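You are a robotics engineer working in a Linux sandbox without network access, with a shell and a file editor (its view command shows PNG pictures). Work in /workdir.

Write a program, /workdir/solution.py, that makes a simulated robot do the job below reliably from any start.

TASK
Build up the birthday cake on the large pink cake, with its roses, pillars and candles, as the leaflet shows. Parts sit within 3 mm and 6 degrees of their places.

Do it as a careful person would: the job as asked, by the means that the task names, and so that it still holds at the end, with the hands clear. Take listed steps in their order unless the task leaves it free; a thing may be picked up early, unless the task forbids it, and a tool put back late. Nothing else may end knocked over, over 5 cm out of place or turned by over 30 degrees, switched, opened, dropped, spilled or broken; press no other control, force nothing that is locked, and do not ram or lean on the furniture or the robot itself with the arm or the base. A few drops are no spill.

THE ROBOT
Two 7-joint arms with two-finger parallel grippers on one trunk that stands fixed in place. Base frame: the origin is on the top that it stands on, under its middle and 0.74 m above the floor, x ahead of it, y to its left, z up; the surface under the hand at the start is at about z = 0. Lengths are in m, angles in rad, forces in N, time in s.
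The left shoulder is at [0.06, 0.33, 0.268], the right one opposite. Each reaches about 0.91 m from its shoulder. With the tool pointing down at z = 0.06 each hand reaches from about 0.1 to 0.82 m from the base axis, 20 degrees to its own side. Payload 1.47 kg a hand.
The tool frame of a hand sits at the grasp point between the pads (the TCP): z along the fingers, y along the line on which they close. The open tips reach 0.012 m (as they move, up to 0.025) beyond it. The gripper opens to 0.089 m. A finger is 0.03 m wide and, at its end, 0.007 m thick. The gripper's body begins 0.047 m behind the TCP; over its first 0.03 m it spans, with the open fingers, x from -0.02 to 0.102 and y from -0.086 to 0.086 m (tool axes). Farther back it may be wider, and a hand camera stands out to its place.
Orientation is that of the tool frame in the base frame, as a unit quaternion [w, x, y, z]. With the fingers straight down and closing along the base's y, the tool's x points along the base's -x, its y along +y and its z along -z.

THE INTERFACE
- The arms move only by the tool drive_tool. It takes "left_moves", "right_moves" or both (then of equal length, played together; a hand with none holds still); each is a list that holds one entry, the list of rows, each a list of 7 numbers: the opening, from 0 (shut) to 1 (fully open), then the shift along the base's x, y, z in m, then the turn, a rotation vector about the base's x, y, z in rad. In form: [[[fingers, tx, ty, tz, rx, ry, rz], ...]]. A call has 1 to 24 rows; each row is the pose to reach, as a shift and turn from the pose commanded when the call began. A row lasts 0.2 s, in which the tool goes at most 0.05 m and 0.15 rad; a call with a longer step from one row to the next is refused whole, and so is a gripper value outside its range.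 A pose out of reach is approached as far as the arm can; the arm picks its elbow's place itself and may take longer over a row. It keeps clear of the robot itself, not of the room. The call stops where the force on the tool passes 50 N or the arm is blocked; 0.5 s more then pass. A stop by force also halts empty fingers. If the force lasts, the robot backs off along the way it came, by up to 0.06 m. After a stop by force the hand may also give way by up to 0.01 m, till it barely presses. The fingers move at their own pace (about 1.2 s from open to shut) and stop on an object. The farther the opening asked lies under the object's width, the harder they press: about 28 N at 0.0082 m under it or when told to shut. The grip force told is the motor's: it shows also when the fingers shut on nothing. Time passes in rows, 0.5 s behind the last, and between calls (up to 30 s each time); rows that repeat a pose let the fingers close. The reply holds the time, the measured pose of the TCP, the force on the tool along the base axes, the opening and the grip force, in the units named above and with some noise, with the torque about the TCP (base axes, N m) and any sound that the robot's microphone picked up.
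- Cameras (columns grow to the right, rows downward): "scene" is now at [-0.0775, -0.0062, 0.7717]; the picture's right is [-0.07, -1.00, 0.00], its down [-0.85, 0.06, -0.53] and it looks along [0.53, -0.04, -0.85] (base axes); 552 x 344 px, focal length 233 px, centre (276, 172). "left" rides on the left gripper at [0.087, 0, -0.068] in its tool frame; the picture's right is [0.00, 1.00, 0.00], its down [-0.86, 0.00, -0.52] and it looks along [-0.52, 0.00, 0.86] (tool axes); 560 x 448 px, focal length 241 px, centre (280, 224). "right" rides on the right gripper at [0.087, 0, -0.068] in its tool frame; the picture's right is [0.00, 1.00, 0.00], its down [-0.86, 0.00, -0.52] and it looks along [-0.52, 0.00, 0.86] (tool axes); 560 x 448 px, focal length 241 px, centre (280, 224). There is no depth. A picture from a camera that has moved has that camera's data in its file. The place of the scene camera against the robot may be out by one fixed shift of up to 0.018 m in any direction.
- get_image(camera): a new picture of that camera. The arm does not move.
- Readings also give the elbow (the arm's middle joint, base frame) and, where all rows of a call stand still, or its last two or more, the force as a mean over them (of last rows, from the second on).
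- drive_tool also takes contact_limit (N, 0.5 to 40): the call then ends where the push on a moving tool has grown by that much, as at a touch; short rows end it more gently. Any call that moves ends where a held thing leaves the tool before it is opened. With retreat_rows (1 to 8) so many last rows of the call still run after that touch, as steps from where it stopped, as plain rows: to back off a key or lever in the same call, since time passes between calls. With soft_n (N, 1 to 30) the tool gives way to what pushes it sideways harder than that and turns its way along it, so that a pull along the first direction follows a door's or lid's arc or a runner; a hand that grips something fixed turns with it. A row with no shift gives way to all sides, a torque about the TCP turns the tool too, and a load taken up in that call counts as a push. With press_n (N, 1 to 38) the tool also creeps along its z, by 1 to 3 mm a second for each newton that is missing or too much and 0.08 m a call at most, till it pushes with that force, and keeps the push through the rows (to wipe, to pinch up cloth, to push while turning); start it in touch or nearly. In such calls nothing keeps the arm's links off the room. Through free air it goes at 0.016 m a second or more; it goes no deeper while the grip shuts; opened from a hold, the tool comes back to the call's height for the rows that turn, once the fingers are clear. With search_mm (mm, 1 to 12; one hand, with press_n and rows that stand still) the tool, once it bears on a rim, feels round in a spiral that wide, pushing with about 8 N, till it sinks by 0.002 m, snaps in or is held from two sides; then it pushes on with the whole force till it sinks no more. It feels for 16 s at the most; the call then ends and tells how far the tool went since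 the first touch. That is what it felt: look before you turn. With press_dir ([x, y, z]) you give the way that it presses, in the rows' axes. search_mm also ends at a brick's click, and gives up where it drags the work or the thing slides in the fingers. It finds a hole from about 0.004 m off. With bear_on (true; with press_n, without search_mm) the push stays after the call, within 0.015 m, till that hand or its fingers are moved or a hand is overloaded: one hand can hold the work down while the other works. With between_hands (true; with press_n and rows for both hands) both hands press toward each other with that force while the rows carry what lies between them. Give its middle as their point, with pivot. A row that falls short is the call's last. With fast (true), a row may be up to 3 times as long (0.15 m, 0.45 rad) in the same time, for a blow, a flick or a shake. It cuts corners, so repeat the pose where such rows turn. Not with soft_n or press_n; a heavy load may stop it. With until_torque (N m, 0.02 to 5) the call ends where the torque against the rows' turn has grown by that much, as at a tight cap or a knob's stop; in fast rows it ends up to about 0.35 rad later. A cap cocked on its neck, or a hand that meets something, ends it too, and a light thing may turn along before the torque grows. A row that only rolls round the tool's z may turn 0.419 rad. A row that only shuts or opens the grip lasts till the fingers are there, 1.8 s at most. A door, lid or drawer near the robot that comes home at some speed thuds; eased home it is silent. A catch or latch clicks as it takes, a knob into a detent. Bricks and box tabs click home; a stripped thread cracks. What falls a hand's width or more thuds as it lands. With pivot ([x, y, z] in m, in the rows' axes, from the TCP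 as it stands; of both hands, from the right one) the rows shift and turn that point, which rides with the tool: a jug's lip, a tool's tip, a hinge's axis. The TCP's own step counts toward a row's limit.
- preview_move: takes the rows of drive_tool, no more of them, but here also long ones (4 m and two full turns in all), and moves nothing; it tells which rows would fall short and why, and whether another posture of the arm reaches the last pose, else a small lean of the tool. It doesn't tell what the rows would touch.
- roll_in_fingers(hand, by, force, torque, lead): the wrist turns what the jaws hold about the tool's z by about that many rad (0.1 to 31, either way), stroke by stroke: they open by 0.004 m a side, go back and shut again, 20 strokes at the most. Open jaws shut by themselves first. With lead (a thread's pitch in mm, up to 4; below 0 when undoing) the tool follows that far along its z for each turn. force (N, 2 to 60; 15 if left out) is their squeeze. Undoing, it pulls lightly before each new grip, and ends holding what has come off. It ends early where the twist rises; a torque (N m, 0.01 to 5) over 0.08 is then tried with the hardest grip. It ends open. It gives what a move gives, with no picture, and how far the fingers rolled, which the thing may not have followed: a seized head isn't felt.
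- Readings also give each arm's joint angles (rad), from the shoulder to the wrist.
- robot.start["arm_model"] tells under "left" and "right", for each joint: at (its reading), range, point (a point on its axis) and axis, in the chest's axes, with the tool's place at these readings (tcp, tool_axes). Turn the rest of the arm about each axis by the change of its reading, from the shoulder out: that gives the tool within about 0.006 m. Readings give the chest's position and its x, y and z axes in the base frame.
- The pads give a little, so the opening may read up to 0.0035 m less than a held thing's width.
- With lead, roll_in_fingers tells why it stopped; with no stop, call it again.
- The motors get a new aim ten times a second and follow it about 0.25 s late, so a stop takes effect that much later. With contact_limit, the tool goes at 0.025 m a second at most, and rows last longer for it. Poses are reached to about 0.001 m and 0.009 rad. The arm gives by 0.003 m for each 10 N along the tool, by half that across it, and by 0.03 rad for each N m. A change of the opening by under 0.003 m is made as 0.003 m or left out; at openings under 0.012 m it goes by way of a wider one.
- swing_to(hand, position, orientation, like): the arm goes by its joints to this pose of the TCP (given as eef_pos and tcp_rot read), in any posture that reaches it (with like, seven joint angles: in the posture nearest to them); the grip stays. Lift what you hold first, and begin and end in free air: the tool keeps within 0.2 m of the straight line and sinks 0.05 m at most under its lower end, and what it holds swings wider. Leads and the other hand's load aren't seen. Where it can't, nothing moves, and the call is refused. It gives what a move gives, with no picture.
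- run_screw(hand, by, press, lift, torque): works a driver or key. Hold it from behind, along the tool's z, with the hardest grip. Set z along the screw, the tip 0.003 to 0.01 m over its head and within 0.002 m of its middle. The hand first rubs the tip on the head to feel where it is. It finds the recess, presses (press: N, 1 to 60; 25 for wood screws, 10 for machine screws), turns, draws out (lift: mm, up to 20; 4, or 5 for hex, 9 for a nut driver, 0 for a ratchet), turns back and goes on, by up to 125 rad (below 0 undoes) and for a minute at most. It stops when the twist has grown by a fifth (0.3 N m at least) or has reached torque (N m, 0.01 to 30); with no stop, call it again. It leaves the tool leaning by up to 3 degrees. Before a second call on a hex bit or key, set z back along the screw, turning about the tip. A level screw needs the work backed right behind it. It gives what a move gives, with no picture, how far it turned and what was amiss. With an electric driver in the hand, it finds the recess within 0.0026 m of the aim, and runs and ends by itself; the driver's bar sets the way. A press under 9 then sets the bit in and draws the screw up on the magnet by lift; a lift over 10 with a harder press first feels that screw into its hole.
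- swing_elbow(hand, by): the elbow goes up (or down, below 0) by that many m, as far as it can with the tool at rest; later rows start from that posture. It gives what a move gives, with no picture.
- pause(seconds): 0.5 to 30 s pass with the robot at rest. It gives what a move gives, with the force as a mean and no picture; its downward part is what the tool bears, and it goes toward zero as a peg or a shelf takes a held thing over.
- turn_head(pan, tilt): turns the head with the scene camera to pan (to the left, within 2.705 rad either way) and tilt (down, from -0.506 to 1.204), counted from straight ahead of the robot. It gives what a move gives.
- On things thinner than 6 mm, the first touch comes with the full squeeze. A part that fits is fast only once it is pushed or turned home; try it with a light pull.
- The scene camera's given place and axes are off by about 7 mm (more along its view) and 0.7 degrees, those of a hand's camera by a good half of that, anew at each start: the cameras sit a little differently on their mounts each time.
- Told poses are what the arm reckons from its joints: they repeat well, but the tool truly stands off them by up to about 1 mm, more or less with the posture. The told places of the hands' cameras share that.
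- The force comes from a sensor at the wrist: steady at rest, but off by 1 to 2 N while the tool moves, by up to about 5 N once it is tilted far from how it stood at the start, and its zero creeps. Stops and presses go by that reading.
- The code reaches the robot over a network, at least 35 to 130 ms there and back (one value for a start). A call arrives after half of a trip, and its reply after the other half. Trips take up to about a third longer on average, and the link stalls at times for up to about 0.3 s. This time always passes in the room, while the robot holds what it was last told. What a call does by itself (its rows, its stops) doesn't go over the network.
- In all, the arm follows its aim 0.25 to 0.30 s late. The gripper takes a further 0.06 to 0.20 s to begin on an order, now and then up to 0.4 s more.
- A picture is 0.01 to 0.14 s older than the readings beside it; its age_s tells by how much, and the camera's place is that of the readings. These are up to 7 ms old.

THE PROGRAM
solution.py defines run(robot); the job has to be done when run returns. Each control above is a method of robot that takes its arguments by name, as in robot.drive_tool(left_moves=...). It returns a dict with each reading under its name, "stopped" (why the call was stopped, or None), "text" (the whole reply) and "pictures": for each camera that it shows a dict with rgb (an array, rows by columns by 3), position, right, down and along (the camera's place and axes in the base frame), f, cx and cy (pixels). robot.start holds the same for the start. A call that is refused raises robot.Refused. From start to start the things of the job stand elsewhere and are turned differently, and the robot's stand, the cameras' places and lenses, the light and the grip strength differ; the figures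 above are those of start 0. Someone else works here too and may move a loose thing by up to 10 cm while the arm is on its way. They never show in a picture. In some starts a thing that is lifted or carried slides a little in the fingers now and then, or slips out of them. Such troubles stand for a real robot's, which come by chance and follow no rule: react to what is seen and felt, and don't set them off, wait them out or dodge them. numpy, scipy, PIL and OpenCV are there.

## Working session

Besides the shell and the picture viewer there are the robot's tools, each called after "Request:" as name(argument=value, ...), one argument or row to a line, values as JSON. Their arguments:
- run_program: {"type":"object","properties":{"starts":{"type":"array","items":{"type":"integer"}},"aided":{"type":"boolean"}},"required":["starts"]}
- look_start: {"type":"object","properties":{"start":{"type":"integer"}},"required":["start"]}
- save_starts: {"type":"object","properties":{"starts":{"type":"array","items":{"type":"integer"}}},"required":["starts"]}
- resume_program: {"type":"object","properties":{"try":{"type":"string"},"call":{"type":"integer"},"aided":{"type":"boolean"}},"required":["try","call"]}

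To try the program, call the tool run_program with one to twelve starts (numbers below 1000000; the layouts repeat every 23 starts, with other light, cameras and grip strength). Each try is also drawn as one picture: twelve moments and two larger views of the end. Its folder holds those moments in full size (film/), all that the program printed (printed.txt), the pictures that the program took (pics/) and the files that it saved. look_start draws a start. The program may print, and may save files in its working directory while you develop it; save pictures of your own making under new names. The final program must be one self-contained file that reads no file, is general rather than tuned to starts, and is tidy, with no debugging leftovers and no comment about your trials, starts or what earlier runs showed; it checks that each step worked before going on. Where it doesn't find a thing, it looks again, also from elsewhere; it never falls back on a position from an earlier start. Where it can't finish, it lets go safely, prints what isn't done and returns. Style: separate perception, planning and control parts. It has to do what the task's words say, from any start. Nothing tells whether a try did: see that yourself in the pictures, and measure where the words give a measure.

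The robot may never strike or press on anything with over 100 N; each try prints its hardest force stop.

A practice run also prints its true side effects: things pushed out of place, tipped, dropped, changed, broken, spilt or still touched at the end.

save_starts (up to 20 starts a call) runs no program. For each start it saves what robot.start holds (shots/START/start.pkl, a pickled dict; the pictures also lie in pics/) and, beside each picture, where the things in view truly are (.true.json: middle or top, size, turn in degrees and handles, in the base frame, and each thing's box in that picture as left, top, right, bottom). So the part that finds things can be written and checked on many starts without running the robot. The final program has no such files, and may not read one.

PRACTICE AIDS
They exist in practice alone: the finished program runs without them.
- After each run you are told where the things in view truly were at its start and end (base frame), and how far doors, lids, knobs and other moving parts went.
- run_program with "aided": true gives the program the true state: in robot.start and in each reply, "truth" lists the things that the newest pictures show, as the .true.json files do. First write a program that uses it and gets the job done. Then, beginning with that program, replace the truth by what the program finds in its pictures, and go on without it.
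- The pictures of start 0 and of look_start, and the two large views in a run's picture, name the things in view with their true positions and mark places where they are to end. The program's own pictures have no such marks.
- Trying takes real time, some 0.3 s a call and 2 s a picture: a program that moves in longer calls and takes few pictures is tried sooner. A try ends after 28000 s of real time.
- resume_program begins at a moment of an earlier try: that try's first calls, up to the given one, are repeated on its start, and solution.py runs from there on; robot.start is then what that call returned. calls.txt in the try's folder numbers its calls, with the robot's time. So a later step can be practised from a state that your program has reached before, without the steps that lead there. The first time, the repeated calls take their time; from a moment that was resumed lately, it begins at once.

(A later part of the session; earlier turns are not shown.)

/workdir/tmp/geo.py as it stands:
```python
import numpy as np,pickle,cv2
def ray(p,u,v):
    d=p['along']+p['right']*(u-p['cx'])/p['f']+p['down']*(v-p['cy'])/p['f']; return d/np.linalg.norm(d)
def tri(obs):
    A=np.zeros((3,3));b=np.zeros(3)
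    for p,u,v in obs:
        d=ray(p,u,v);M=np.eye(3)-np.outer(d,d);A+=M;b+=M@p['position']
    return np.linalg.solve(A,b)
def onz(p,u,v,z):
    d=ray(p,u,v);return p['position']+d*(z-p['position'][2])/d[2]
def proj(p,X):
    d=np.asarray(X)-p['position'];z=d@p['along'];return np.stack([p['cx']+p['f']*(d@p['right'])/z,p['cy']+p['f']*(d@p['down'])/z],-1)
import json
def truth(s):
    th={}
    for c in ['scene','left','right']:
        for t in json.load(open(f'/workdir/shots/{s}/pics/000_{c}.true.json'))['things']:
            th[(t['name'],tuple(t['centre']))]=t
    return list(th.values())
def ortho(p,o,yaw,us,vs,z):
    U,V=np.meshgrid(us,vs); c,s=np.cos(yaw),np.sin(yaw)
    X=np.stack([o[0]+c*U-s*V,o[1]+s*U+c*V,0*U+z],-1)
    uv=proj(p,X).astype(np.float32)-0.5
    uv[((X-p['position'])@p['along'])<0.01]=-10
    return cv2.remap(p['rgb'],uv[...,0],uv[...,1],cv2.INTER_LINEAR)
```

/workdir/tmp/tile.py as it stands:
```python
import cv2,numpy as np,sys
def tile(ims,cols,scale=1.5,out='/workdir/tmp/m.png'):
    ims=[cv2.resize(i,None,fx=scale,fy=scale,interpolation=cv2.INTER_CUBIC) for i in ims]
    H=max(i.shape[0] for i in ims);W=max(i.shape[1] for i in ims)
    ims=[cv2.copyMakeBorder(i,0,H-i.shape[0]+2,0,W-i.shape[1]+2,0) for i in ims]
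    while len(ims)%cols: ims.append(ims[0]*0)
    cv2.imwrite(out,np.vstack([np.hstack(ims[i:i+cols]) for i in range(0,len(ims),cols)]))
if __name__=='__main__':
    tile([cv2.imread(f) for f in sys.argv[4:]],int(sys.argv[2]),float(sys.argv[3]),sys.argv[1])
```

View /workdir/tmp/m.png

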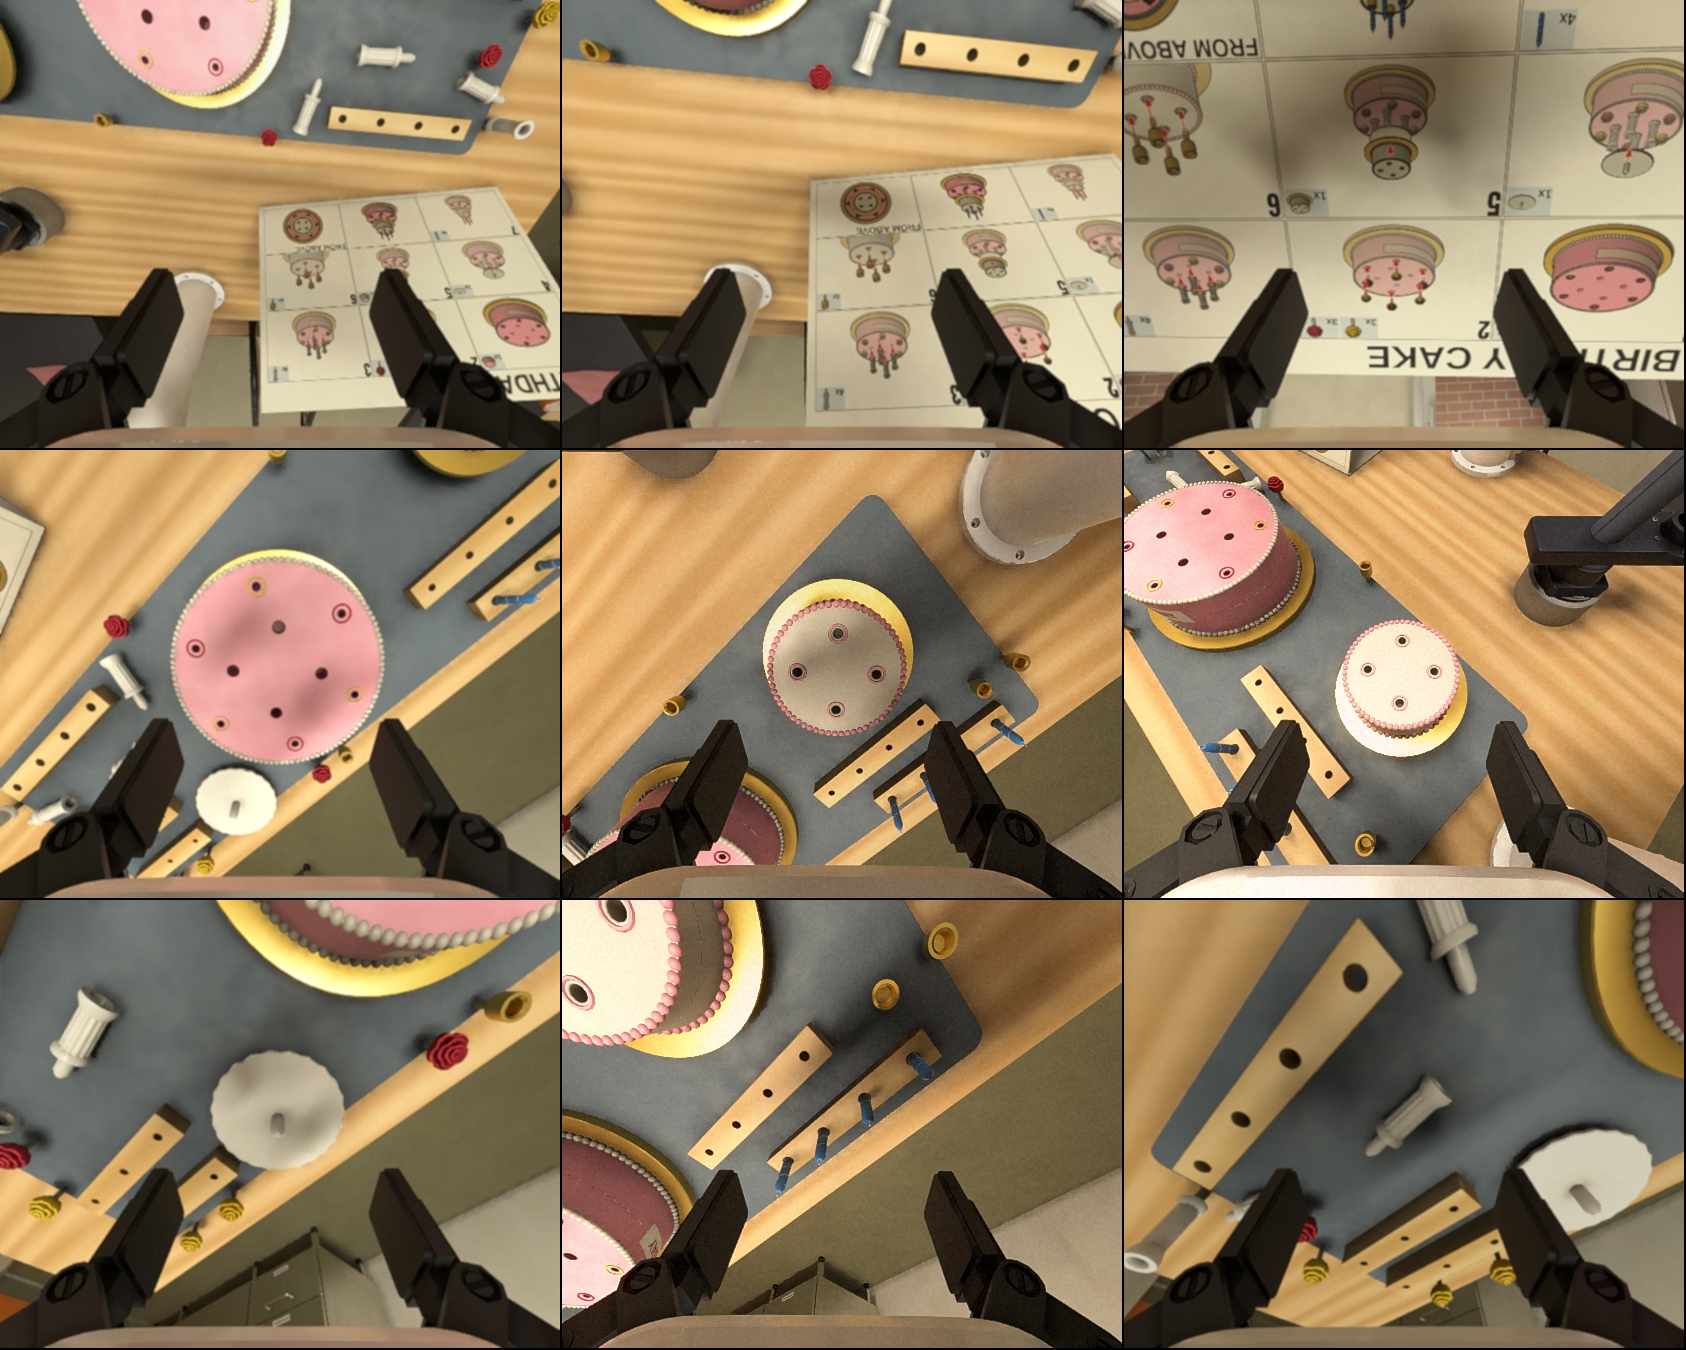

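```bash
cd /workdir; python3 -c "
import pickle,numpy as np
np.set_printoptions(precision=4,suppress=True,linewidth=150)
s=pickle.load(open('shots/0/start.pkl','rb'))
print(s.keys())
for h in ('left','right'):
    m=s['arm_model'][h]
    for k in m: print(h,k,np.array(m[k]))
import sys; sys.path.insert(0,'tmp')
from geo import *
for st in range(20):
    s=pickle.load(open(f'shots/{st}/start.pkl','rb'))
    T=truth(st)
    print(st,s['chest position'],np.array(s['chest axes'])[0],s['left_eef_pos'],s['right_eef_pos'],[(t['name'][:9],t['centre'][:2],t['yaw']) for t in T if 'cake' in t['name'] and 'pillar' not in t['name']])
print({t['name'] for st in range(20) for t in truth(st)})
"; python3 tmp/tile.py tmp/m.png 4 0.8 $(for i in 0 1 2 3 4 5 6 7 8 9 10 11 12 13 14 15 16 17 18 19; do echo shots/$i/pics/000_scene.png; done)
```

```text
dict_keys(['stopped', 'text', 'clock', 'left_eef_pos', 'left_tcp_rot', 'left_force', 'left_wrist_torque', 'left_opening', 'left_finger_force', 'left_joint angles', 'left_elbow', 'right_eef_pos', 'right_tcp_rot', 'right_force', 'right_wrist_torque', 'right_opening', 'right_finger_force', 'right_joint angles', 'right_elbow', 'chest position', 'chest axes', 'head pan, tilt', 'pictures', 'arm_model'])
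left at [ 1.0601 -0.5632 -0.4094  2.1454 -0.2145  1.5219 -2.4222]
left range [[-3.0543  3.0543]
 [-2.0246  2.0595]
 [-3.0543  3.0543]
 [-0.0524  3.1591]
 [-3.0543  3.0543]
 [-1.6581  3.1067]
 [-3.0543  3.0543]]
left point [[ 0.06    0.33    0.    ]
 [ 0.06    0.33    0.    ]
 [-0.0165  0.4665  0.2478]
 [ 0.0217  0.4412  0.2735]
 [ 0.2927  0.2259  0.3325]
 [ 0.2927  0.2259  0.3325]
 [ 0.3499  0.1758  0.2356]]
left axis [[ 0.      0.     -1.    ]
 [ 0.8724  0.4888  0.    ]
 [ 0.261  -0.4658 -0.8455]
 [ 0.6358  0.742  -0.2126]
 [-0.7516  0.6579  0.0484]
 [ 0.6586  0.7525  0.    ]
 [-0.0003  0.0003  1.    ]]
left slides [False False False False False False False]
left tcp [0.35   0.1757 0.0858]
left tool_axes [[-1.     -0.0005 -0.0003]
 [-0.0005  1.     -0.0003]
 [ 0.0003 -0.0003 -1.    ]]
right at [ 1.3919 -0.381  -0.8358  2.104  -0.2895  1.3104 -2.4717]
right range [[-3.0543  3.0543]
 [-2.0246  2.0595]
 [-3.0543  3.0543]
 [-0.0524  3.1591]
 [-3.0543  3.0543]
 [-1.6581  3.1067]
 [-3.0543  3.0543]]
right point [[ 0.06   -0.33    0.    ]
 [ 0.06   -0.33    0.    ]
 [ 0.0406 -0.4372  0.272 ]
 [ 0.0848 -0.412   0.2851]
 [ 0.373  -0.212   0.2688]
 [ 0.373  -0.212   0.2688]
 [ 0.4326 -0.1648  0.1718]]
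right axis [[ 0.      0.      1.    ]
 [-0.984   0.1779  0.    ]
 [-0.0661 -0.3658  0.9283]
 [-0.5373  0.797   0.2758]
 [ 0.7577  0.5998 -0.2572]
 [-0.6207  0.7841 -0.0001]
 [ 0.0004  0.0001 -1.    ]]
right slides [False False False False False False False]
right tcp [ 0.4327 -0.1648  0.022 ]
right tool_axes [[-1.      0.0003 -0.0004]
 [ 0.0003  1.      0.0001]
 [ 0.0004  0.0001 -1.    ]]
0 [0.0, 0.0001, 0.2681] [1.     0.0004 0.    ] [0.35, 0.1758, 0.3538] [0.4326, -0.1646, 0.2901] [('large pin', [0.456, -0.016], 134.0), ('small whi', [0.213, 0.153], 134.0)]
1 [-0.0, -0.0002, 0.2679] [1.     0.0004 0.    ] [0.4139, 0.2074, 0.279] [0.3719, -0.1232, 0.3335] [('large pin', [0.463, -0.021], 134.0), ('small whi', [0.219, 0.146], 134.0)]
2 [0.0001, 0.0001, 0.2681] [ 1.     -0.0002  0.    ] [0.4269, 0.484, 0.3335] [0.4627, -0.005, 0.3145] [('large pin', [0.462, 0.155], 0.0), ('small whi', [0.468, 0.441], 88.0)]
3 [-0.0002, 0.0, 0.268] [1.     0.0004 0.    ] [0.3508, 0.1739, 0.3677] [0.4226, -0.1888, 0.2771] [('large pin', [0.463, -0.032], 135.0), ('small whi', [0.216, 0.131], 135.0)]
4 [0.0, 0.0001, 0.2681] [1. 0. 0.] [0.377, 0.3908, 0.3087] [0.5036, 0.0136, 0.3038] [('large pin', [0.425, 0.157], -90.0), ('small whi', [0.445, 0.44], 90.0)]
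5 [0.0, -0.0001, 0.268] [1.     0.0004 0.    ] [0.4327, 0.1639, 0.3016] [0.4201, -0.7003, 0.3269] [('large pin', [0.466, -0.041], 135.0), ('small whi', [0.218, 0.122], 135.0)]
6 [0.0001, 0.0001, 0.2679] [ 1.     -0.0002  0.    ] [0.4582, 0.4484, 0.2879] [0.4626, 0.0219, 0.3057] [('large pin', [0.519, 0.19], 3.0), ('small whi', [0.445, 0.44], 90.0)]
7 [0.0, 0.0, 0.268] [1. 0. 0.] [0.4131, 0.2099, 0.3011] [0.3493, -0.1771, 0.3756] [('large pin', [0.466, -0.032], 135.0), ('small whi', [0.218, 0.129], 135.0)]
8 [-0.0001, -0.0, 0.2678] [1.     0.0004 0.    ] [0.3932, 0.2441, 0.297] [0.3836, -0.5661, 0.3435] [('large pin', [0.463, -0.032], 135.0), ('small whi', [0.216, 0.131], 135.0)]
9 [-0.0001, 0.0, 0.2681] [1.     0.0004 0.    ] [0.4197, 0.1946, 0.3148] [0.3651, -0.5897, 0.3325] [('large pin', [0.463, -0.032], 135.0), ('small whi', [0.216, 0.131], 135.0)]
10 [-0.0001, -0.0002, 0.2679] [1. 0. 0.] [0.4188, 0.1968, 0.3012] [0.3613, -0.5941, 0.3187] [('large pin', [0.487, -0.034], 133.0), ('small whi', [0.246, 0.138], 133.0)]
11 [-0.0001, 0.0, 0.268] [1. 0. 0.] [0.3811, 0.4496, 0.3417] [0.4622, -0.0183, 0.3414] [('large pin', [0.502, 0.144], 90.0), ('small whi', [0.441, 0.434], 90.0)]
12 [0.0001, -0.0, 0.268] [1.     0.0004 0.    ] [0.3544, 0.1673, 0.3629] [0.4074, -0.2199, 0.3225] [('large pin', [0.451, -0.032], 135.0), ('small whi', [0.203, 0.131], 135.0)]
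13 [0.0001, -0.0, 0.2678] [1.     0.0004 0.    ] [0.3706, 0.1275, 0.3254] [0.3681, -0.1331, 0.3501] [('large pin', [0.428, -0.055], 132.0), ('small whi', [0.188, 0.119], 132.0)]
14 [0.0001, -0.0002, 0.2681] [1.     0.0004 0.    ] [0.3662, 0.1378, 0.3627] [0.425, -0.1837, 0.2993] [('large pin', [0.455, -0.001], 49.0), ('small whi', [0.213, 0.13], 135.0)]
15 [0.0001, -0.0001, 0.2678] [1.     0.0004 0.    ] [0.3612, 0.1499, 0.3827] [0.3601, -0.1543, 0.3535] [('large pin', [0.463, -0.032], 135.0), ('small whi', [0.216, 0.131], 135.0)]
16 [-0.0, -0.0001, 0.268] [1.     0.0004 0.    ] [0.4228, 0.1879, 0.3146] [0.4247, -0.1835, 0.2966] [('large pin', [0.463, -0.032], 135.0), ('small whi', [0.216, 0.131], 135.0)]
17 [-0.0002, -0.0001, 0.2679] [1.     0.0004 0.    ] [0.3282, 0.2139, 0.3784] [0.3771, -0.1064, 0.3356] [('large pin', [0.465, -0.033], 136.0), ('small whi', [0.215, 0.125], 136.0)]
18 [-0.0, 0.0, 0.268] [1.     0.0004 0.    ] [0.3919, 0.2451, 0.3553] [0.3803, -0.0929, 0.3866] [('large pin', [0.5, 0.041], 43.0), ('small whi', [0.216, 0.131], 135.0)]
19 [0.0, -0.0001, 0.2681] [ 1.     -0.0002  0.    ] [0.3442, 0.3092, 0.3411] [0.3898, -0.0392, 0.2833] [('large pin', [0.497, 0.161], 88.0), ('small whi', [0.448, 0.452], 88.0)]
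{'red sugar rose', 'blue twist candle', 'large pink cake', 'yellow sugar rose', 'gold candle holder', 'separator plate', 'small white cake', 'spiked cake pillar'}
```

View /workdir/tmp/m.png

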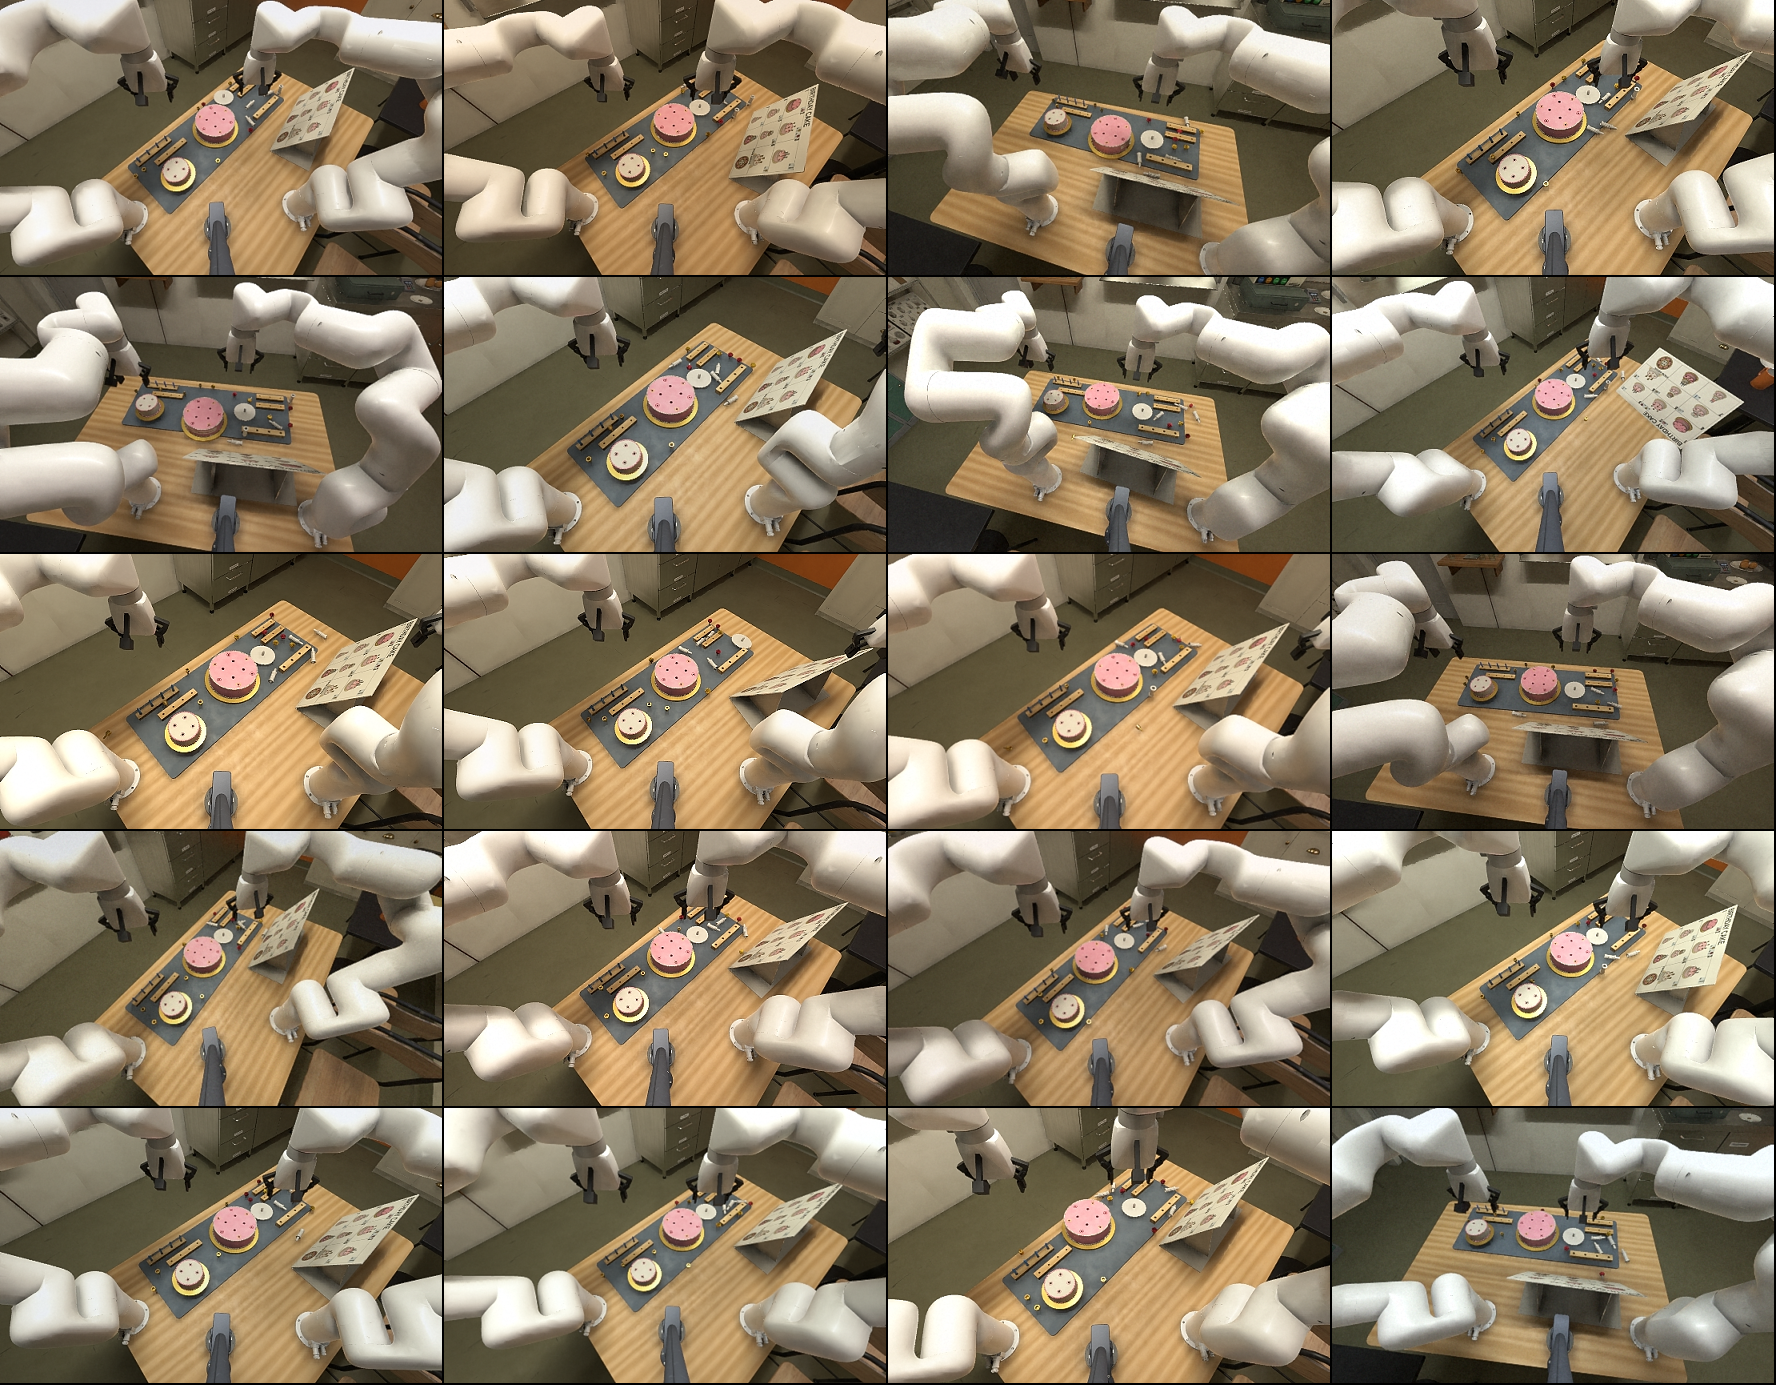

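```bash
cd /workdir; R=runs/009_start0; python3 tmp/tile.py tmp/m.png 3 1.1 $R/g_side.png $R/g_back.png $R/g_back2.png $R/plate_side.png $R/plate_under.png $R/candle_side.png $R/holder_side.png runs/007_start0/rose_side.png runs/007_start0/pillar_side.png
```

```text
(no output)
```

View /workdir/tmp/m.png

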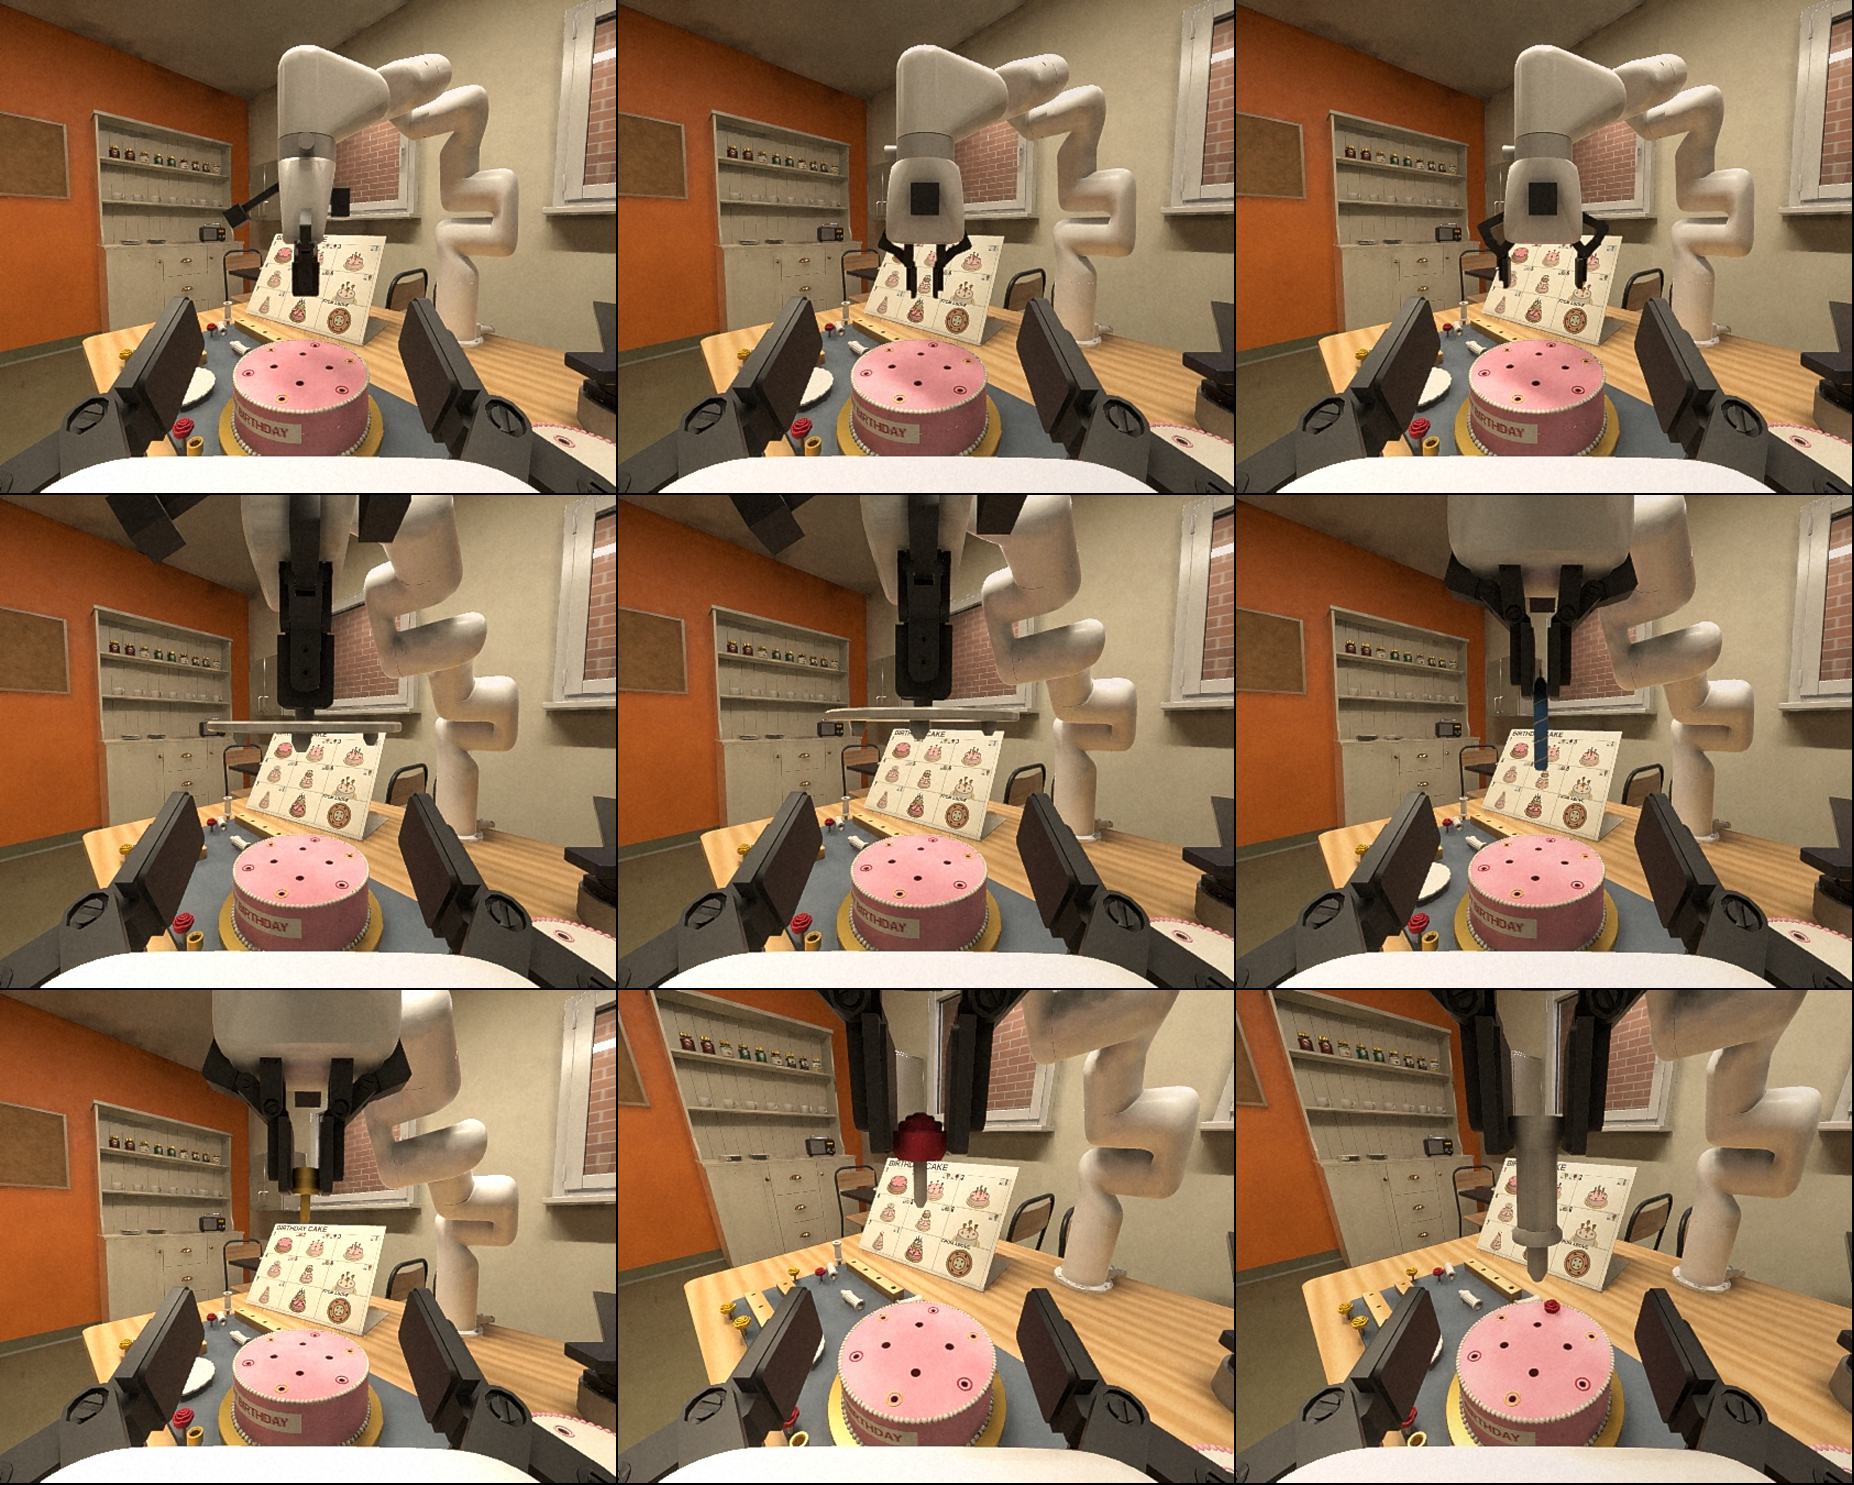

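```bash
mkdir -p /workdir/src && cd /workdir/src && cat > a_geometry.py <<'EOF'
"""Builds the two-tier birthday cake that the leaflet shows.

The order is the leaflet's: roses, pillars, separator plate, small cake, holders, candles.
The file has five parts: geometry, models, perception, planning and control.
Lengths are in metres and angles in radians. A pose is a 4 x 4 matrix in the base frame.
"""
import itertools

import cv2
import numpy as np
from scipy import ndimage, optimize
from scipy.spatial.transform import Rotation

# ======================================================================================
# Geometry
# ======================================================================================

MM = 0.001
UP = np.array([0.0, 0.0, 1.0])


def norm(vectors):
    return np.sqrt(np.einsum('...i,...i', vectors, vectors))


def unit(vectors):
    vectors = np.asarray(vectors, float)
    return vectors / np.maximum(norm(vectors), 1e-12)[..., None]


def wrap(angle, period=2 * np.pi):
    return (angle + period / 2) % period - period / 2


def direction(azimuth, elevation=0.0):
    azimuth, elevation = np.broadcast_arrays(azimuth, elevation)
    level = np.cos(elevation)
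    return np.stack([level * np.cos(azimuth), level * np.sin(azimuth), np.sin(elevation)], -1)


def azimuth_of(vectors):
    return np.arctan2(vectors[..., 1], vectors[..., 0])


def angle_between(a, b):
    return np.arccos(np.clip(np.sum(unit(a) * unit(b), -1), -1, 1))


def rotation(vectors):
    """Rotation matrices for rotation vectors of any batch shape."""
    vectors = np.array(vectors, float)
    return Rotation.from_rotvec(vectors.reshape(-1, 3)).as_matrix().reshape(vectors.shape + (3,))


def about(axis, angles):
    """Rotation matrices about the x, y or z axis (0, 1 or 2)."""
    angles = np.asarray(angles, float)
    i, j = (axis + 1) % 3, (axis + 2) % 3
    matrix = np.zeros(angles.shape + (3, 3))
    matrix[..., axis, axis] = 1
    matrix[..., i, i] = matrix[..., j, j] = np.cos(angles)
    matrix[..., j, i] = np.sin(angles)
    matrix[..., i, j] = -matrix[..., j, i]
    return matrix


def rotation_vector(matrix):
    return Rotation.from_matrix(matrix).as_rotvec()


def axes_along(z, x_hint=(0.8, 0.6, 1e-3)):
    """Axes with the given z, and x as near to the hint as it can be."""
    z = unit(z)
    y = unit(np.cross(z, x_hint))
    return np.stack(np.broadcast_arrays(np.cross(y, z), y, z), -1)


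def frame(axes=np.eye(3), origin=(0.0, 0.0, 0.0)):
    axes, origin = np.asarray(axes, float), np.asarray(origin, float)
    pose = np.zeros(np.broadcast_shapes(axes.shape[:-2], origin.shape[:-1]) + (4, 4))
    pose[..., :3, :3], pose[..., :3, 3], pose[..., 3, 3] = axes, origin, 1
    return pose


def inverse(pose):
    back = np.swapaxes(pose[..., :3, :3], -1, -2)
    return frame(back, -(back @ pose[..., :3, 3:])[..., 0])


def shifted(pose, shift):
    return frame(pose[..., :3, :3], pose[..., :3, 3] + shift)


def transform(pose, points):
    """Points (m, 3) as placed by each of the poses (..., 4, 4)."""
    return points @ np.swapaxes(pose[..., :3, :3], -1, -2) + pose[..., None, :3, 3]


def grid(*axes):
    """Every combination of the given values, one to a row."""
    return np.stack(np.meshgrid(*axes, indexing='ij'), -1).reshape(-1, len(axes))


def slab(origin, rays, half):
    """Where rays enter and leave the slab |x| <= half."""
    rays = np.where(np.abs(rays) < 1e-9, 1e-9, rays)
    a, b = (-half - origin) / rays, (half - origin) / rays
    return np.minimum(a, b), np.maximum(a, b)


class Solid:
    """A convex body round the origin of its pose; `reach` is the radius that bounds it."""

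    def __init__(self, pose, reach):
        self.pose, self.reach = pose, reach
        self.axes, self.centre = pose[:3, :3], pose[:3, 3]

    def distance(self, points):
        """Signed distance from the surface."""
        excess = self.excess((points - self.centre) @ self.axes)
        return norm(np.maximum(excess, 0)) + np.minimum(excess.max(-1), 0)

    def hit(self, origin, rays):
        """How far along each ray the body is met; infinite for a miss."""
        enter, leave = self.span((origin - self.centre) @ self.axes, rays @ self.axes)
        return np.where((enter < leave) & (enter > 0), enter, np.inf)


class Box(Solid):
    def __init__(self, pose, half):
        self.half = np.array(half, float)
        super().__init__(pose, norm(self.half))

    @classmethod
    def between(cls, a, b, half_x, half_y):
        """A bar from a to b whose first axis lies along x as far as it can."""
        a, b = np.array(a, float), np.array(b, float)
        pose = frame(axes_along(b - a, (1, 0, 0)), (a + b) / 2)
        return cls(pose, (half_x, half_y, norm(b - a) / 2 + min(half_x, half_y)))

    def moved(self, pose):
        return Box(pose @ self.pose, self.half)

    def excess(self, local):
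        return np.abs(local) - self.half

    def span(self, origin, rays):
        enter, leave = slab(origin, rays, self.half)
        return enter.max(-1), leave.min(-1)

    def balls(self):
        """Overlapping balls (x, y, z, radius) that fill the box but for its edges."""
        radius = self.half.min()
        spans = self.half - radius
        centres = grid(*(np.linspace(-s, s, 1 + int(np.ceil(1.25 * s / radius - 0.05))) for s in spans))
        return np.c_[transform(self.pose, centres), np.full(len(centres), radius)]


class Cylinder(Solid):
    def __init__(self, start, axis, length, radius):
        self.half, self.radius = length / 2, radius
        super().__init__(frame(axes_along(axis), start + unit(axis) * self.half), np.hypot(self.half, radius))

    def excess(self, local):
        return np.stack([norm(local[..., :2]) - self.radius, np.abs(local[..., 2]) - self.half], -1)

    def span(self, origin, rays):
        square = np.maximum(norm(rays[..., :2]) ** 2, 1e-12)
        middle = -(rays[..., :2] @ origin[:2]) / square
        half = np.sqrt(np.maximum(middle ** 2 - (origin[:2] @ origin[:2] - self.radius ** 2) / square, 0))
        enter, leave = slab(origin[2], rays[..., 2], self.half)
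        return np.maximum(enter, middle - half), np.minimum(leave, middle + half)


EOF
cat > b_robot.py <<'EOF'
# ======================================================================================
# Models: the robot
# ======================================================================================

HANDS = ('left', 'right')
OTHER = {'left': 'right', 'right': 'left'}
WIDEST = 89 * MM
PAD_HALF_WIDTH = 15 * MM
MOUNT = frame(np.array([[0, 1, 0], [-0.8558, 0, -0.5173], [-0.5173, 0, 0.8558]]).T, (0.087, 0, -0.068))
HEAD_POST = [Cylinder(np.zeros(3), UP, 0.2, 0.06), Box(frame(origin=(0.02, 0, 0.13)), (0.09, 0.035, 0.07)),
             Cylinder(np.array([-0.05, 0, 0.15]), UP, 0.75, 0.075)]


def finger_reach(opening):
    """How far the finger tips stand beyond the tool's origin; they swing on 55 mm links."""
    sideways = 35.5 * MM - (WIDEST - opening) / 2
    return np.sqrt((55 * MM) ** 2 - sideways ** 2) - 30 * MM


def hand_boxes(opening):
    """The hand in the tool frame, as two lists of boxes: the fingers and the rest."""
    gap, tip = opening / 2 / MM, finger_reach(opening) / MM
    knuckle = np.array([46, -44]) + np.array([32, -21]) * opening / WIDEST

    def block(centre, half, axes=np.eye(3)):
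        return Box(frame(axes, np.array(centre) * MM), np.array(half) * MM)

    def link(side, a, b, half_x, half_y):
        ends = [np.array([0, side * y, z]) * MM for y, z in (a, b)]
        return Box.between(*ends, half_x * MM, half_y * MM)

    fingers, rest = [], []
    for side in (-1, 1):
        fingers += [block((0, side * (gap + 3.5), tip - 19), (15, 3.5, 19)),
                    block((0, side * (gap + 8.5), tip - 27), (9, 4.5, 18))]
        rest += [link(side, (gap + 10, tip - 47), (20, -68), 15, 7),
                 link(side, (gap + 13, tip - 45), knuckle, 9, 9),
                 link(side, knuckle, (35, -85), 9, 9),
                 block((0, side * 47, -165), (10, 10, 10))]
    rest += [block((4.5, 0, -66), (27, 51, 19)), block((0, 0, -112), (37, 50, 37)),
             block((-44, 0, -100), (14, 17, 20)), block((0, 0, -225), (40, 40, 78)),
             block((95, 0, -82), (16, 16, 16), MOUNT[:3, :3]),
             Box.between(np.array([85, 0, -92]) * MM, np.array([38, 0, -124]) * MM, 7 * MM, 7 * MM)]
    return fingers, rest


def hand_balls(opening):
    """The hand as balls (x, y, z, radius) in the tool frame; all but the fingers get some slack."""
    fingers, rest = hand_boxes(opening)
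    return np.vstack([box.balls() for box in fingers] + [box.balls() + [0, 0, 0, 3 * MM] for box in rest])


class Arm:
    """Kinematics of one arm, from the model in the start reading."""

    LIMIT_MARGIN = np.array([0.3, 0.15, 0.3, 0.15, 0.35, 0.12, 0.4])
    BALL_RADII = np.array([70, 70, 110, 80, 80, 80, 100, 85, 70, 62, 62, 70, 58, 58, 58]) * MM

    def __init__(self, start, hand):
        model = start['arm_model'][hand]
        chest = frame(np.array(start['chest axes']).T, start['chest position'])
        self.low, self.high = np.array(model['range']).T
        self.points = transform(chest, np.array(model['point']))
        self.axes = unit(np.array(model['axis']) @ chest[:3, :3].T)
        tool_axes = rotation(rotation_vector(np.array(model['tool_axes']).T))
        self.tool = chest @ frame(tool_axes, model['tcp'])
        self.tool, self.points, self.axes = (x[0] for x in self.forward(-np.array([model['at']])))
        self.shoulder = self.points[1]
        self.signs = np.sign(self.axes[range(7), [2, 1, 2, 1, 2, 1, 2]])

    def forward(self, joints):
        """Tool poses, and a point on and the direction of each joint's axis, for joints (n, 7)."""
        turns = rotation(joints[:, :, None] * self.axes)
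        axes, shift = np.tile(np.eye(3), (len(joints), 1, 1)), np.zeros((len(joints), 3))
        points, directions = [], []
        for j in range(7):
            points.append(axes @ self.points[j] + shift)
            directions.append(axes @ self.axes[j])
            axes = axes @ turns[:, j]
            shift = points[-1] - axes @ self.points[j]
        return frame(axes, shift) @ self.tool, np.stack(points, 1), np.stack(directions, 1)

    def postures(self, poses):
        """Elbow-up joints (..., 2, 7) for both wrist branches, and whether each is usable."""
        upper, fore, wrist = np.diff(self.points[[1, 3, 4, 6]], axis=0)
        motion = (poses @ inverse(self.tool))[..., None, :, :]
        turned = motion[..., :3, :3]
        flange = turned @ self.points[6] + motion[..., :3, 3] - self.shoulder
        branch = np.array([1.0, -1.0])
        centre = (flange - turned[..., 2] * wrist[2]) * np.ones((2, 1))
        for _ in range(9):
            span, swivel = norm(centre), azimuth_of(centre)
            slope = np.arctan2(norm(centre[..., :2]), centre[..., 2])
            spread = (upper @ upper - fore @ fore) / span
            cosines = (span + spread) / 2 / norm(upper), (span - spread) / 2 / norm(fore)
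            lean = slope - np.arccos(np.clip(cosines[0], -1, 1)) - np.arctan2(upper[0], upper[2])
            bend = slope + np.arccos(np.clip(cosines[1], -1, 1)) - np.arctan2(fore[0], fore[2])
            forearm = about(2, swivel) @ about(1, bend)
            rest = np.swapaxes(forearm, -1, -2) @ turned
            twist = np.arctan2(branch * rest[..., 1, 2], branch * rest[..., 0, 2])
            nod = branch * np.arccos(np.clip(rest[..., 2, 2], -1, 1))
            previous, centre = centre, flange - forearm @ about(2, twist) @ about(1, nod) @ wrist
        roll = np.arctan2(branch * rest[..., 2, 1], -branch * rest[..., 2, 0])
        joints = np.stack([swivel, lean, 0 * lean, bend - lean, twist, nod, roll], -1) * self.signs
        usable = (norm(centre - previous) < 2 * MM) & (np.maximum(*np.abs(cosines)) < 0.985)
        within = (joints > self.low + self.LIMIT_MARGIN) & (joints < self.high - self.LIMIT_MARGIN)
        return joints, usable & within.all(-1)

    def balls(self, joints, hand):
        """Centres (n, m, 3) and radii (m) of balls that cover the arm and the hand's balls."""
        tools, points, axes = self.forward(joints)
        shoulder, upper_end, elbow, wrist, flange = (points[:, j] for j in (1, 2, 3, 4, 6))
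        along = axes[:, 4] * np.sign(np.sum(axes[:, 4] * (wrist - elbow), -1))[:, None]
        centres = [shoulder - UP * 0.2, shoulder - UP * 0.1, shoulder]
        centres += [shoulder + (upper_end - shoulder) * share for share in (0.35, 0.6, 0.85)]
        centres += [elbow] + [wrist - along * back for back in (0.33, 0.26, 0.19, 0.12, 0.05)]
        centres += [wrist - axes[:, 5] * 0.04, wrist + axes[:, 5] * 0.04, (2 * wrist + flange) / 3]
        centres = np.concatenate([np.stack(centres, 1), transform(tools, hand[:, :3])], 1)
        return centres, np.r_[self.BALL_RADII, hand[:, 3]]


EOF
cd /workdir && cat > tmp/t1.py <<'EOF'
import pickle,time
exec(open('src/a_geometry.py').read()+open('src/b_robot.py').read())
np.set_printoptions(precision=4,suppress=True,linewidth=150)
s=pickle.load(open('shots/0/start.pkl','rb'))
rng=np.random.default_rng(0)
for h in HANDS:
    a=Arm(s,h); print(a.signs,a.points,a.tool)
    print(a.forward(np.array([s[h+'_joint angles']]))[0][0], s[h+'_eef_pos'])
    q=rng.uniform([-1.5,-1,0,0.5,-2.5,-1.4,-2.5],[1.5,1.5,0,2.8,2.5,2.5,2.5],(2000,7))
    T=a.forward(q)[0]
    t=time.time(); Q,ok=a.postures(T); print(time.time()-t, ok.any(1).mean(), (np.abs(Q-q[:,None]).max(-1).min(-1)<0.02).mean())
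    T2=a.forward(Q[ok])[0]; e=norm(T2[:,:3,3]-T[np.nonzero(ok)[0],:3,3]); print(np.percentile(e,[50,90,99,100]))
    bad=~ok.any(1); print(q[bad][:12])
print(len(hand_balls(0.03)))
print(s['pictures']['left']['position'],s['pictures']['left']['right'],s['pictures']['left']['down'],s['pictures']['left']['along'])
for st in range(4):
    s=pickle.load(open(f'shots/{st}/start.pkl','rb'))
    for h in HANDS:
        p=s['pictures'][h]; q=s[h+'_tcp_rot']
        print((inverse(frame(Rotation.from_quat(np.roll(q,-1)).as_matrix(),s[h+'_eef_pos']))@frame(np.array([p['right'],p['down'],p['along']]).T,p['position']))[:3].ravel())
EOF
python3 tmp/t1.py
```

```text
[-1.  1. -1.  1. -1.  1. -1.] [[ 0.0599  0.3301  0.2681]
 [ 0.0599  0.3301  0.2681]
 [ 0.0599  0.3301  0.5612]
 [ 0.1124  0.3302  0.5611]
 [ 0.035   0.3302  0.9036]
 [ 0.035   0.3302  0.9036]
 [-0.041   0.3301  1.0005]] [[-1.      0.0003  0.0001 -0.041 ]
 [-0.0003 -1.      0.0001  0.3302]
 [ 0.0001  0.0001  1.      1.1503]
 [ 0.      0.      0.      1.    ]]
[[-1.     -0.0017  0.001   0.3503]
 [-0.0017  1.     -0.0009  0.1766]
 [-0.001  -0.0009 -1.      0.3542]
 [ 0.      0.      0.      1.    ]] [0.35, 0.1758, 0.3538]
0.011438369750976562 0.7795 0.754
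[0.0002 0.0004 0.0011 0.002 ]
[[ 0.4109 -0.3255  0.      0.538   1.5664  2.1597  0.5332]
 [-0.149   0.9908  0.      0.6196 -0.4772 -0.6258 -2.0462]
 [ 0.3873  1.3179  0.      2.6956 -0.0005  0.2584  0.6011]
 [ 0.1168  0.1069  0.      0.5932  1.16    0.9961 -2.3582]
 [ 0.6577 -0.96    0.      1.6793  2.1455 -1.1423  1.7066]
 [ 0.9681  0.0385  0.      0.5229 -0.6748 -1.0933  0.7631]
 [ 1.1066  0.5852  0.      0.8761  0.8687 -0.1597  1.0544]
 [-0.1189  0.2687  0.      0.7133  0.3938 -0.6308  1.5407]
 [ 0.3085  0.6378  0.      0.6501  1.6749  0.0891 -0.8723]
 [ 0.8675  0.998   0.      2.3323 -1.3734  0.013  -0.4128]
 [ 0.1242 -0.7185  0.      0.5007  1.2219  1.9223 -1.8053]
 [ 1.491  -0.1236  0.      1.4009  1.2652  0.313   0.4419]]
[1. 1. 1. 1. 1. 1. 1.] [[ 0.0601 -0.3299  0.2681]
 [ 0.0601 -0.3299  0.2681]
 [ 0.0601 -0.3299  0.5611]
 [ 0.1127 -0.3299  0.5611]
 [ 0.0352 -0.3299  0.9036]
 [ 0.0352 -0.3299  0.9036]
 [-0.0408 -0.3299  1.0007]] [[-1.      0.0005  0.     -0.0407]
 [-0.0005 -1.     -0.0001 -0.3299]
 [ 0.     -0.0001  1.      1.1505]
 [ 0.      0.      0.      1.    ]]
[[-1.     -0.0002  0.0007  0.4328]
 [-0.0002  1.     -0.0011 -0.1643]
 [-0.0007 -0.0011 -1.      0.2902]
 [ 0.      0.      0.      1.    ]] [0.4326, -0.1646, 0.2901]
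0.011258602142333984 0.7755 0.7515
[0.0002 0.0003 0.0013 0.002 ]
[[-1.2234  0.5132  0.      0.6092 -2.3346  0.586  -1.2392]
 [ 0.5263 -0.1168  0.      2.27   -0.4712 -0.1728 -2.3418]
 [-0.0915 -0.7247  0.      1.5602  1.4921 -0.6509 -0.7047]
 [ 1.3515  0.3553  0.      0.7279  1.1166  1.8657 -2.2683]
 [ 0.4043 -0.852   0.      1.4055 -1.8099  1.1965  1.3855]
 [-0.1079  0.6088  0.      1.58    1.0083 -0.0061  1.1363]
 [-0.0834 -0.6854  0.      1.5435  0.2608  0.7454 -2.2096]
 [ 1.268   1.1296  0.      2.6876 -0.9023  0.0914 -1.0833]
 [-1.3923 -0.3643  0.      2.5591  1.738  -0.0162 -0.161 ]
 [-0.3664 -0.3118  0.      0.6395  0.0421  2.2529  2.0219]
 [ 1.1287  0.6908  0.      0.5618  1.1473 -0.0233 -1.6474]
 [ 0.4643 -0.5019  0.      0.8729  2.2185  0.7671 -1.3072]]
193
[0.2639 0.1762 0.4217] [-0.0006  1.     -0.0018] [0.8558 0.0014 0.5174] [ 0.5174 -0.0013 -0.8558]
[-0.0014 -0.8558 -0.5174  0.0861  1.     -0.0003 -0.0023  0.0006  0.0018 -0.5174  0.8558 -0.0679]
[ 0.     -0.8558 -0.5172  0.0868  1.      0.0007 -0.0012  0.0009  0.0015 -0.5172  0.8558 -0.0674]
[-0.0009 -0.8553 -0.5183  0.0864  1.     -0.0015  0.0005 -0.0005 -0.0012 -0.5183  0.8552 -0.068 ]
[-0.0009 -0.8547 -0.519   0.0858  1.     -0.0013  0.0003  0.0002 -0.0009 -0.519   0.8547 -0.0675]
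[ 0.0007 -0.8562 -0.5165  0.0867  1.      0.0006  0.0003  0.0006  0.0001 -0.5165  0.8562 -0.068 ]
[ 0.0005 -0.856  -0.5169  0.0875  1.      0.0001  0.0007  0.0002 -0.0005 -0.5169  0.856  -0.0675]
[ 0.0001 -0.856  -0.517   0.0868  1.     -0.0004  0.0006  0.0004 -0.0008 -0.517   0.856  -0.0682]
[ 0.0002 -0.8559 -0.5172  0.0874  1.     -0.0001  0.0007  0.     -0.0006 -0.5172  0.8559 -0.0676]
```

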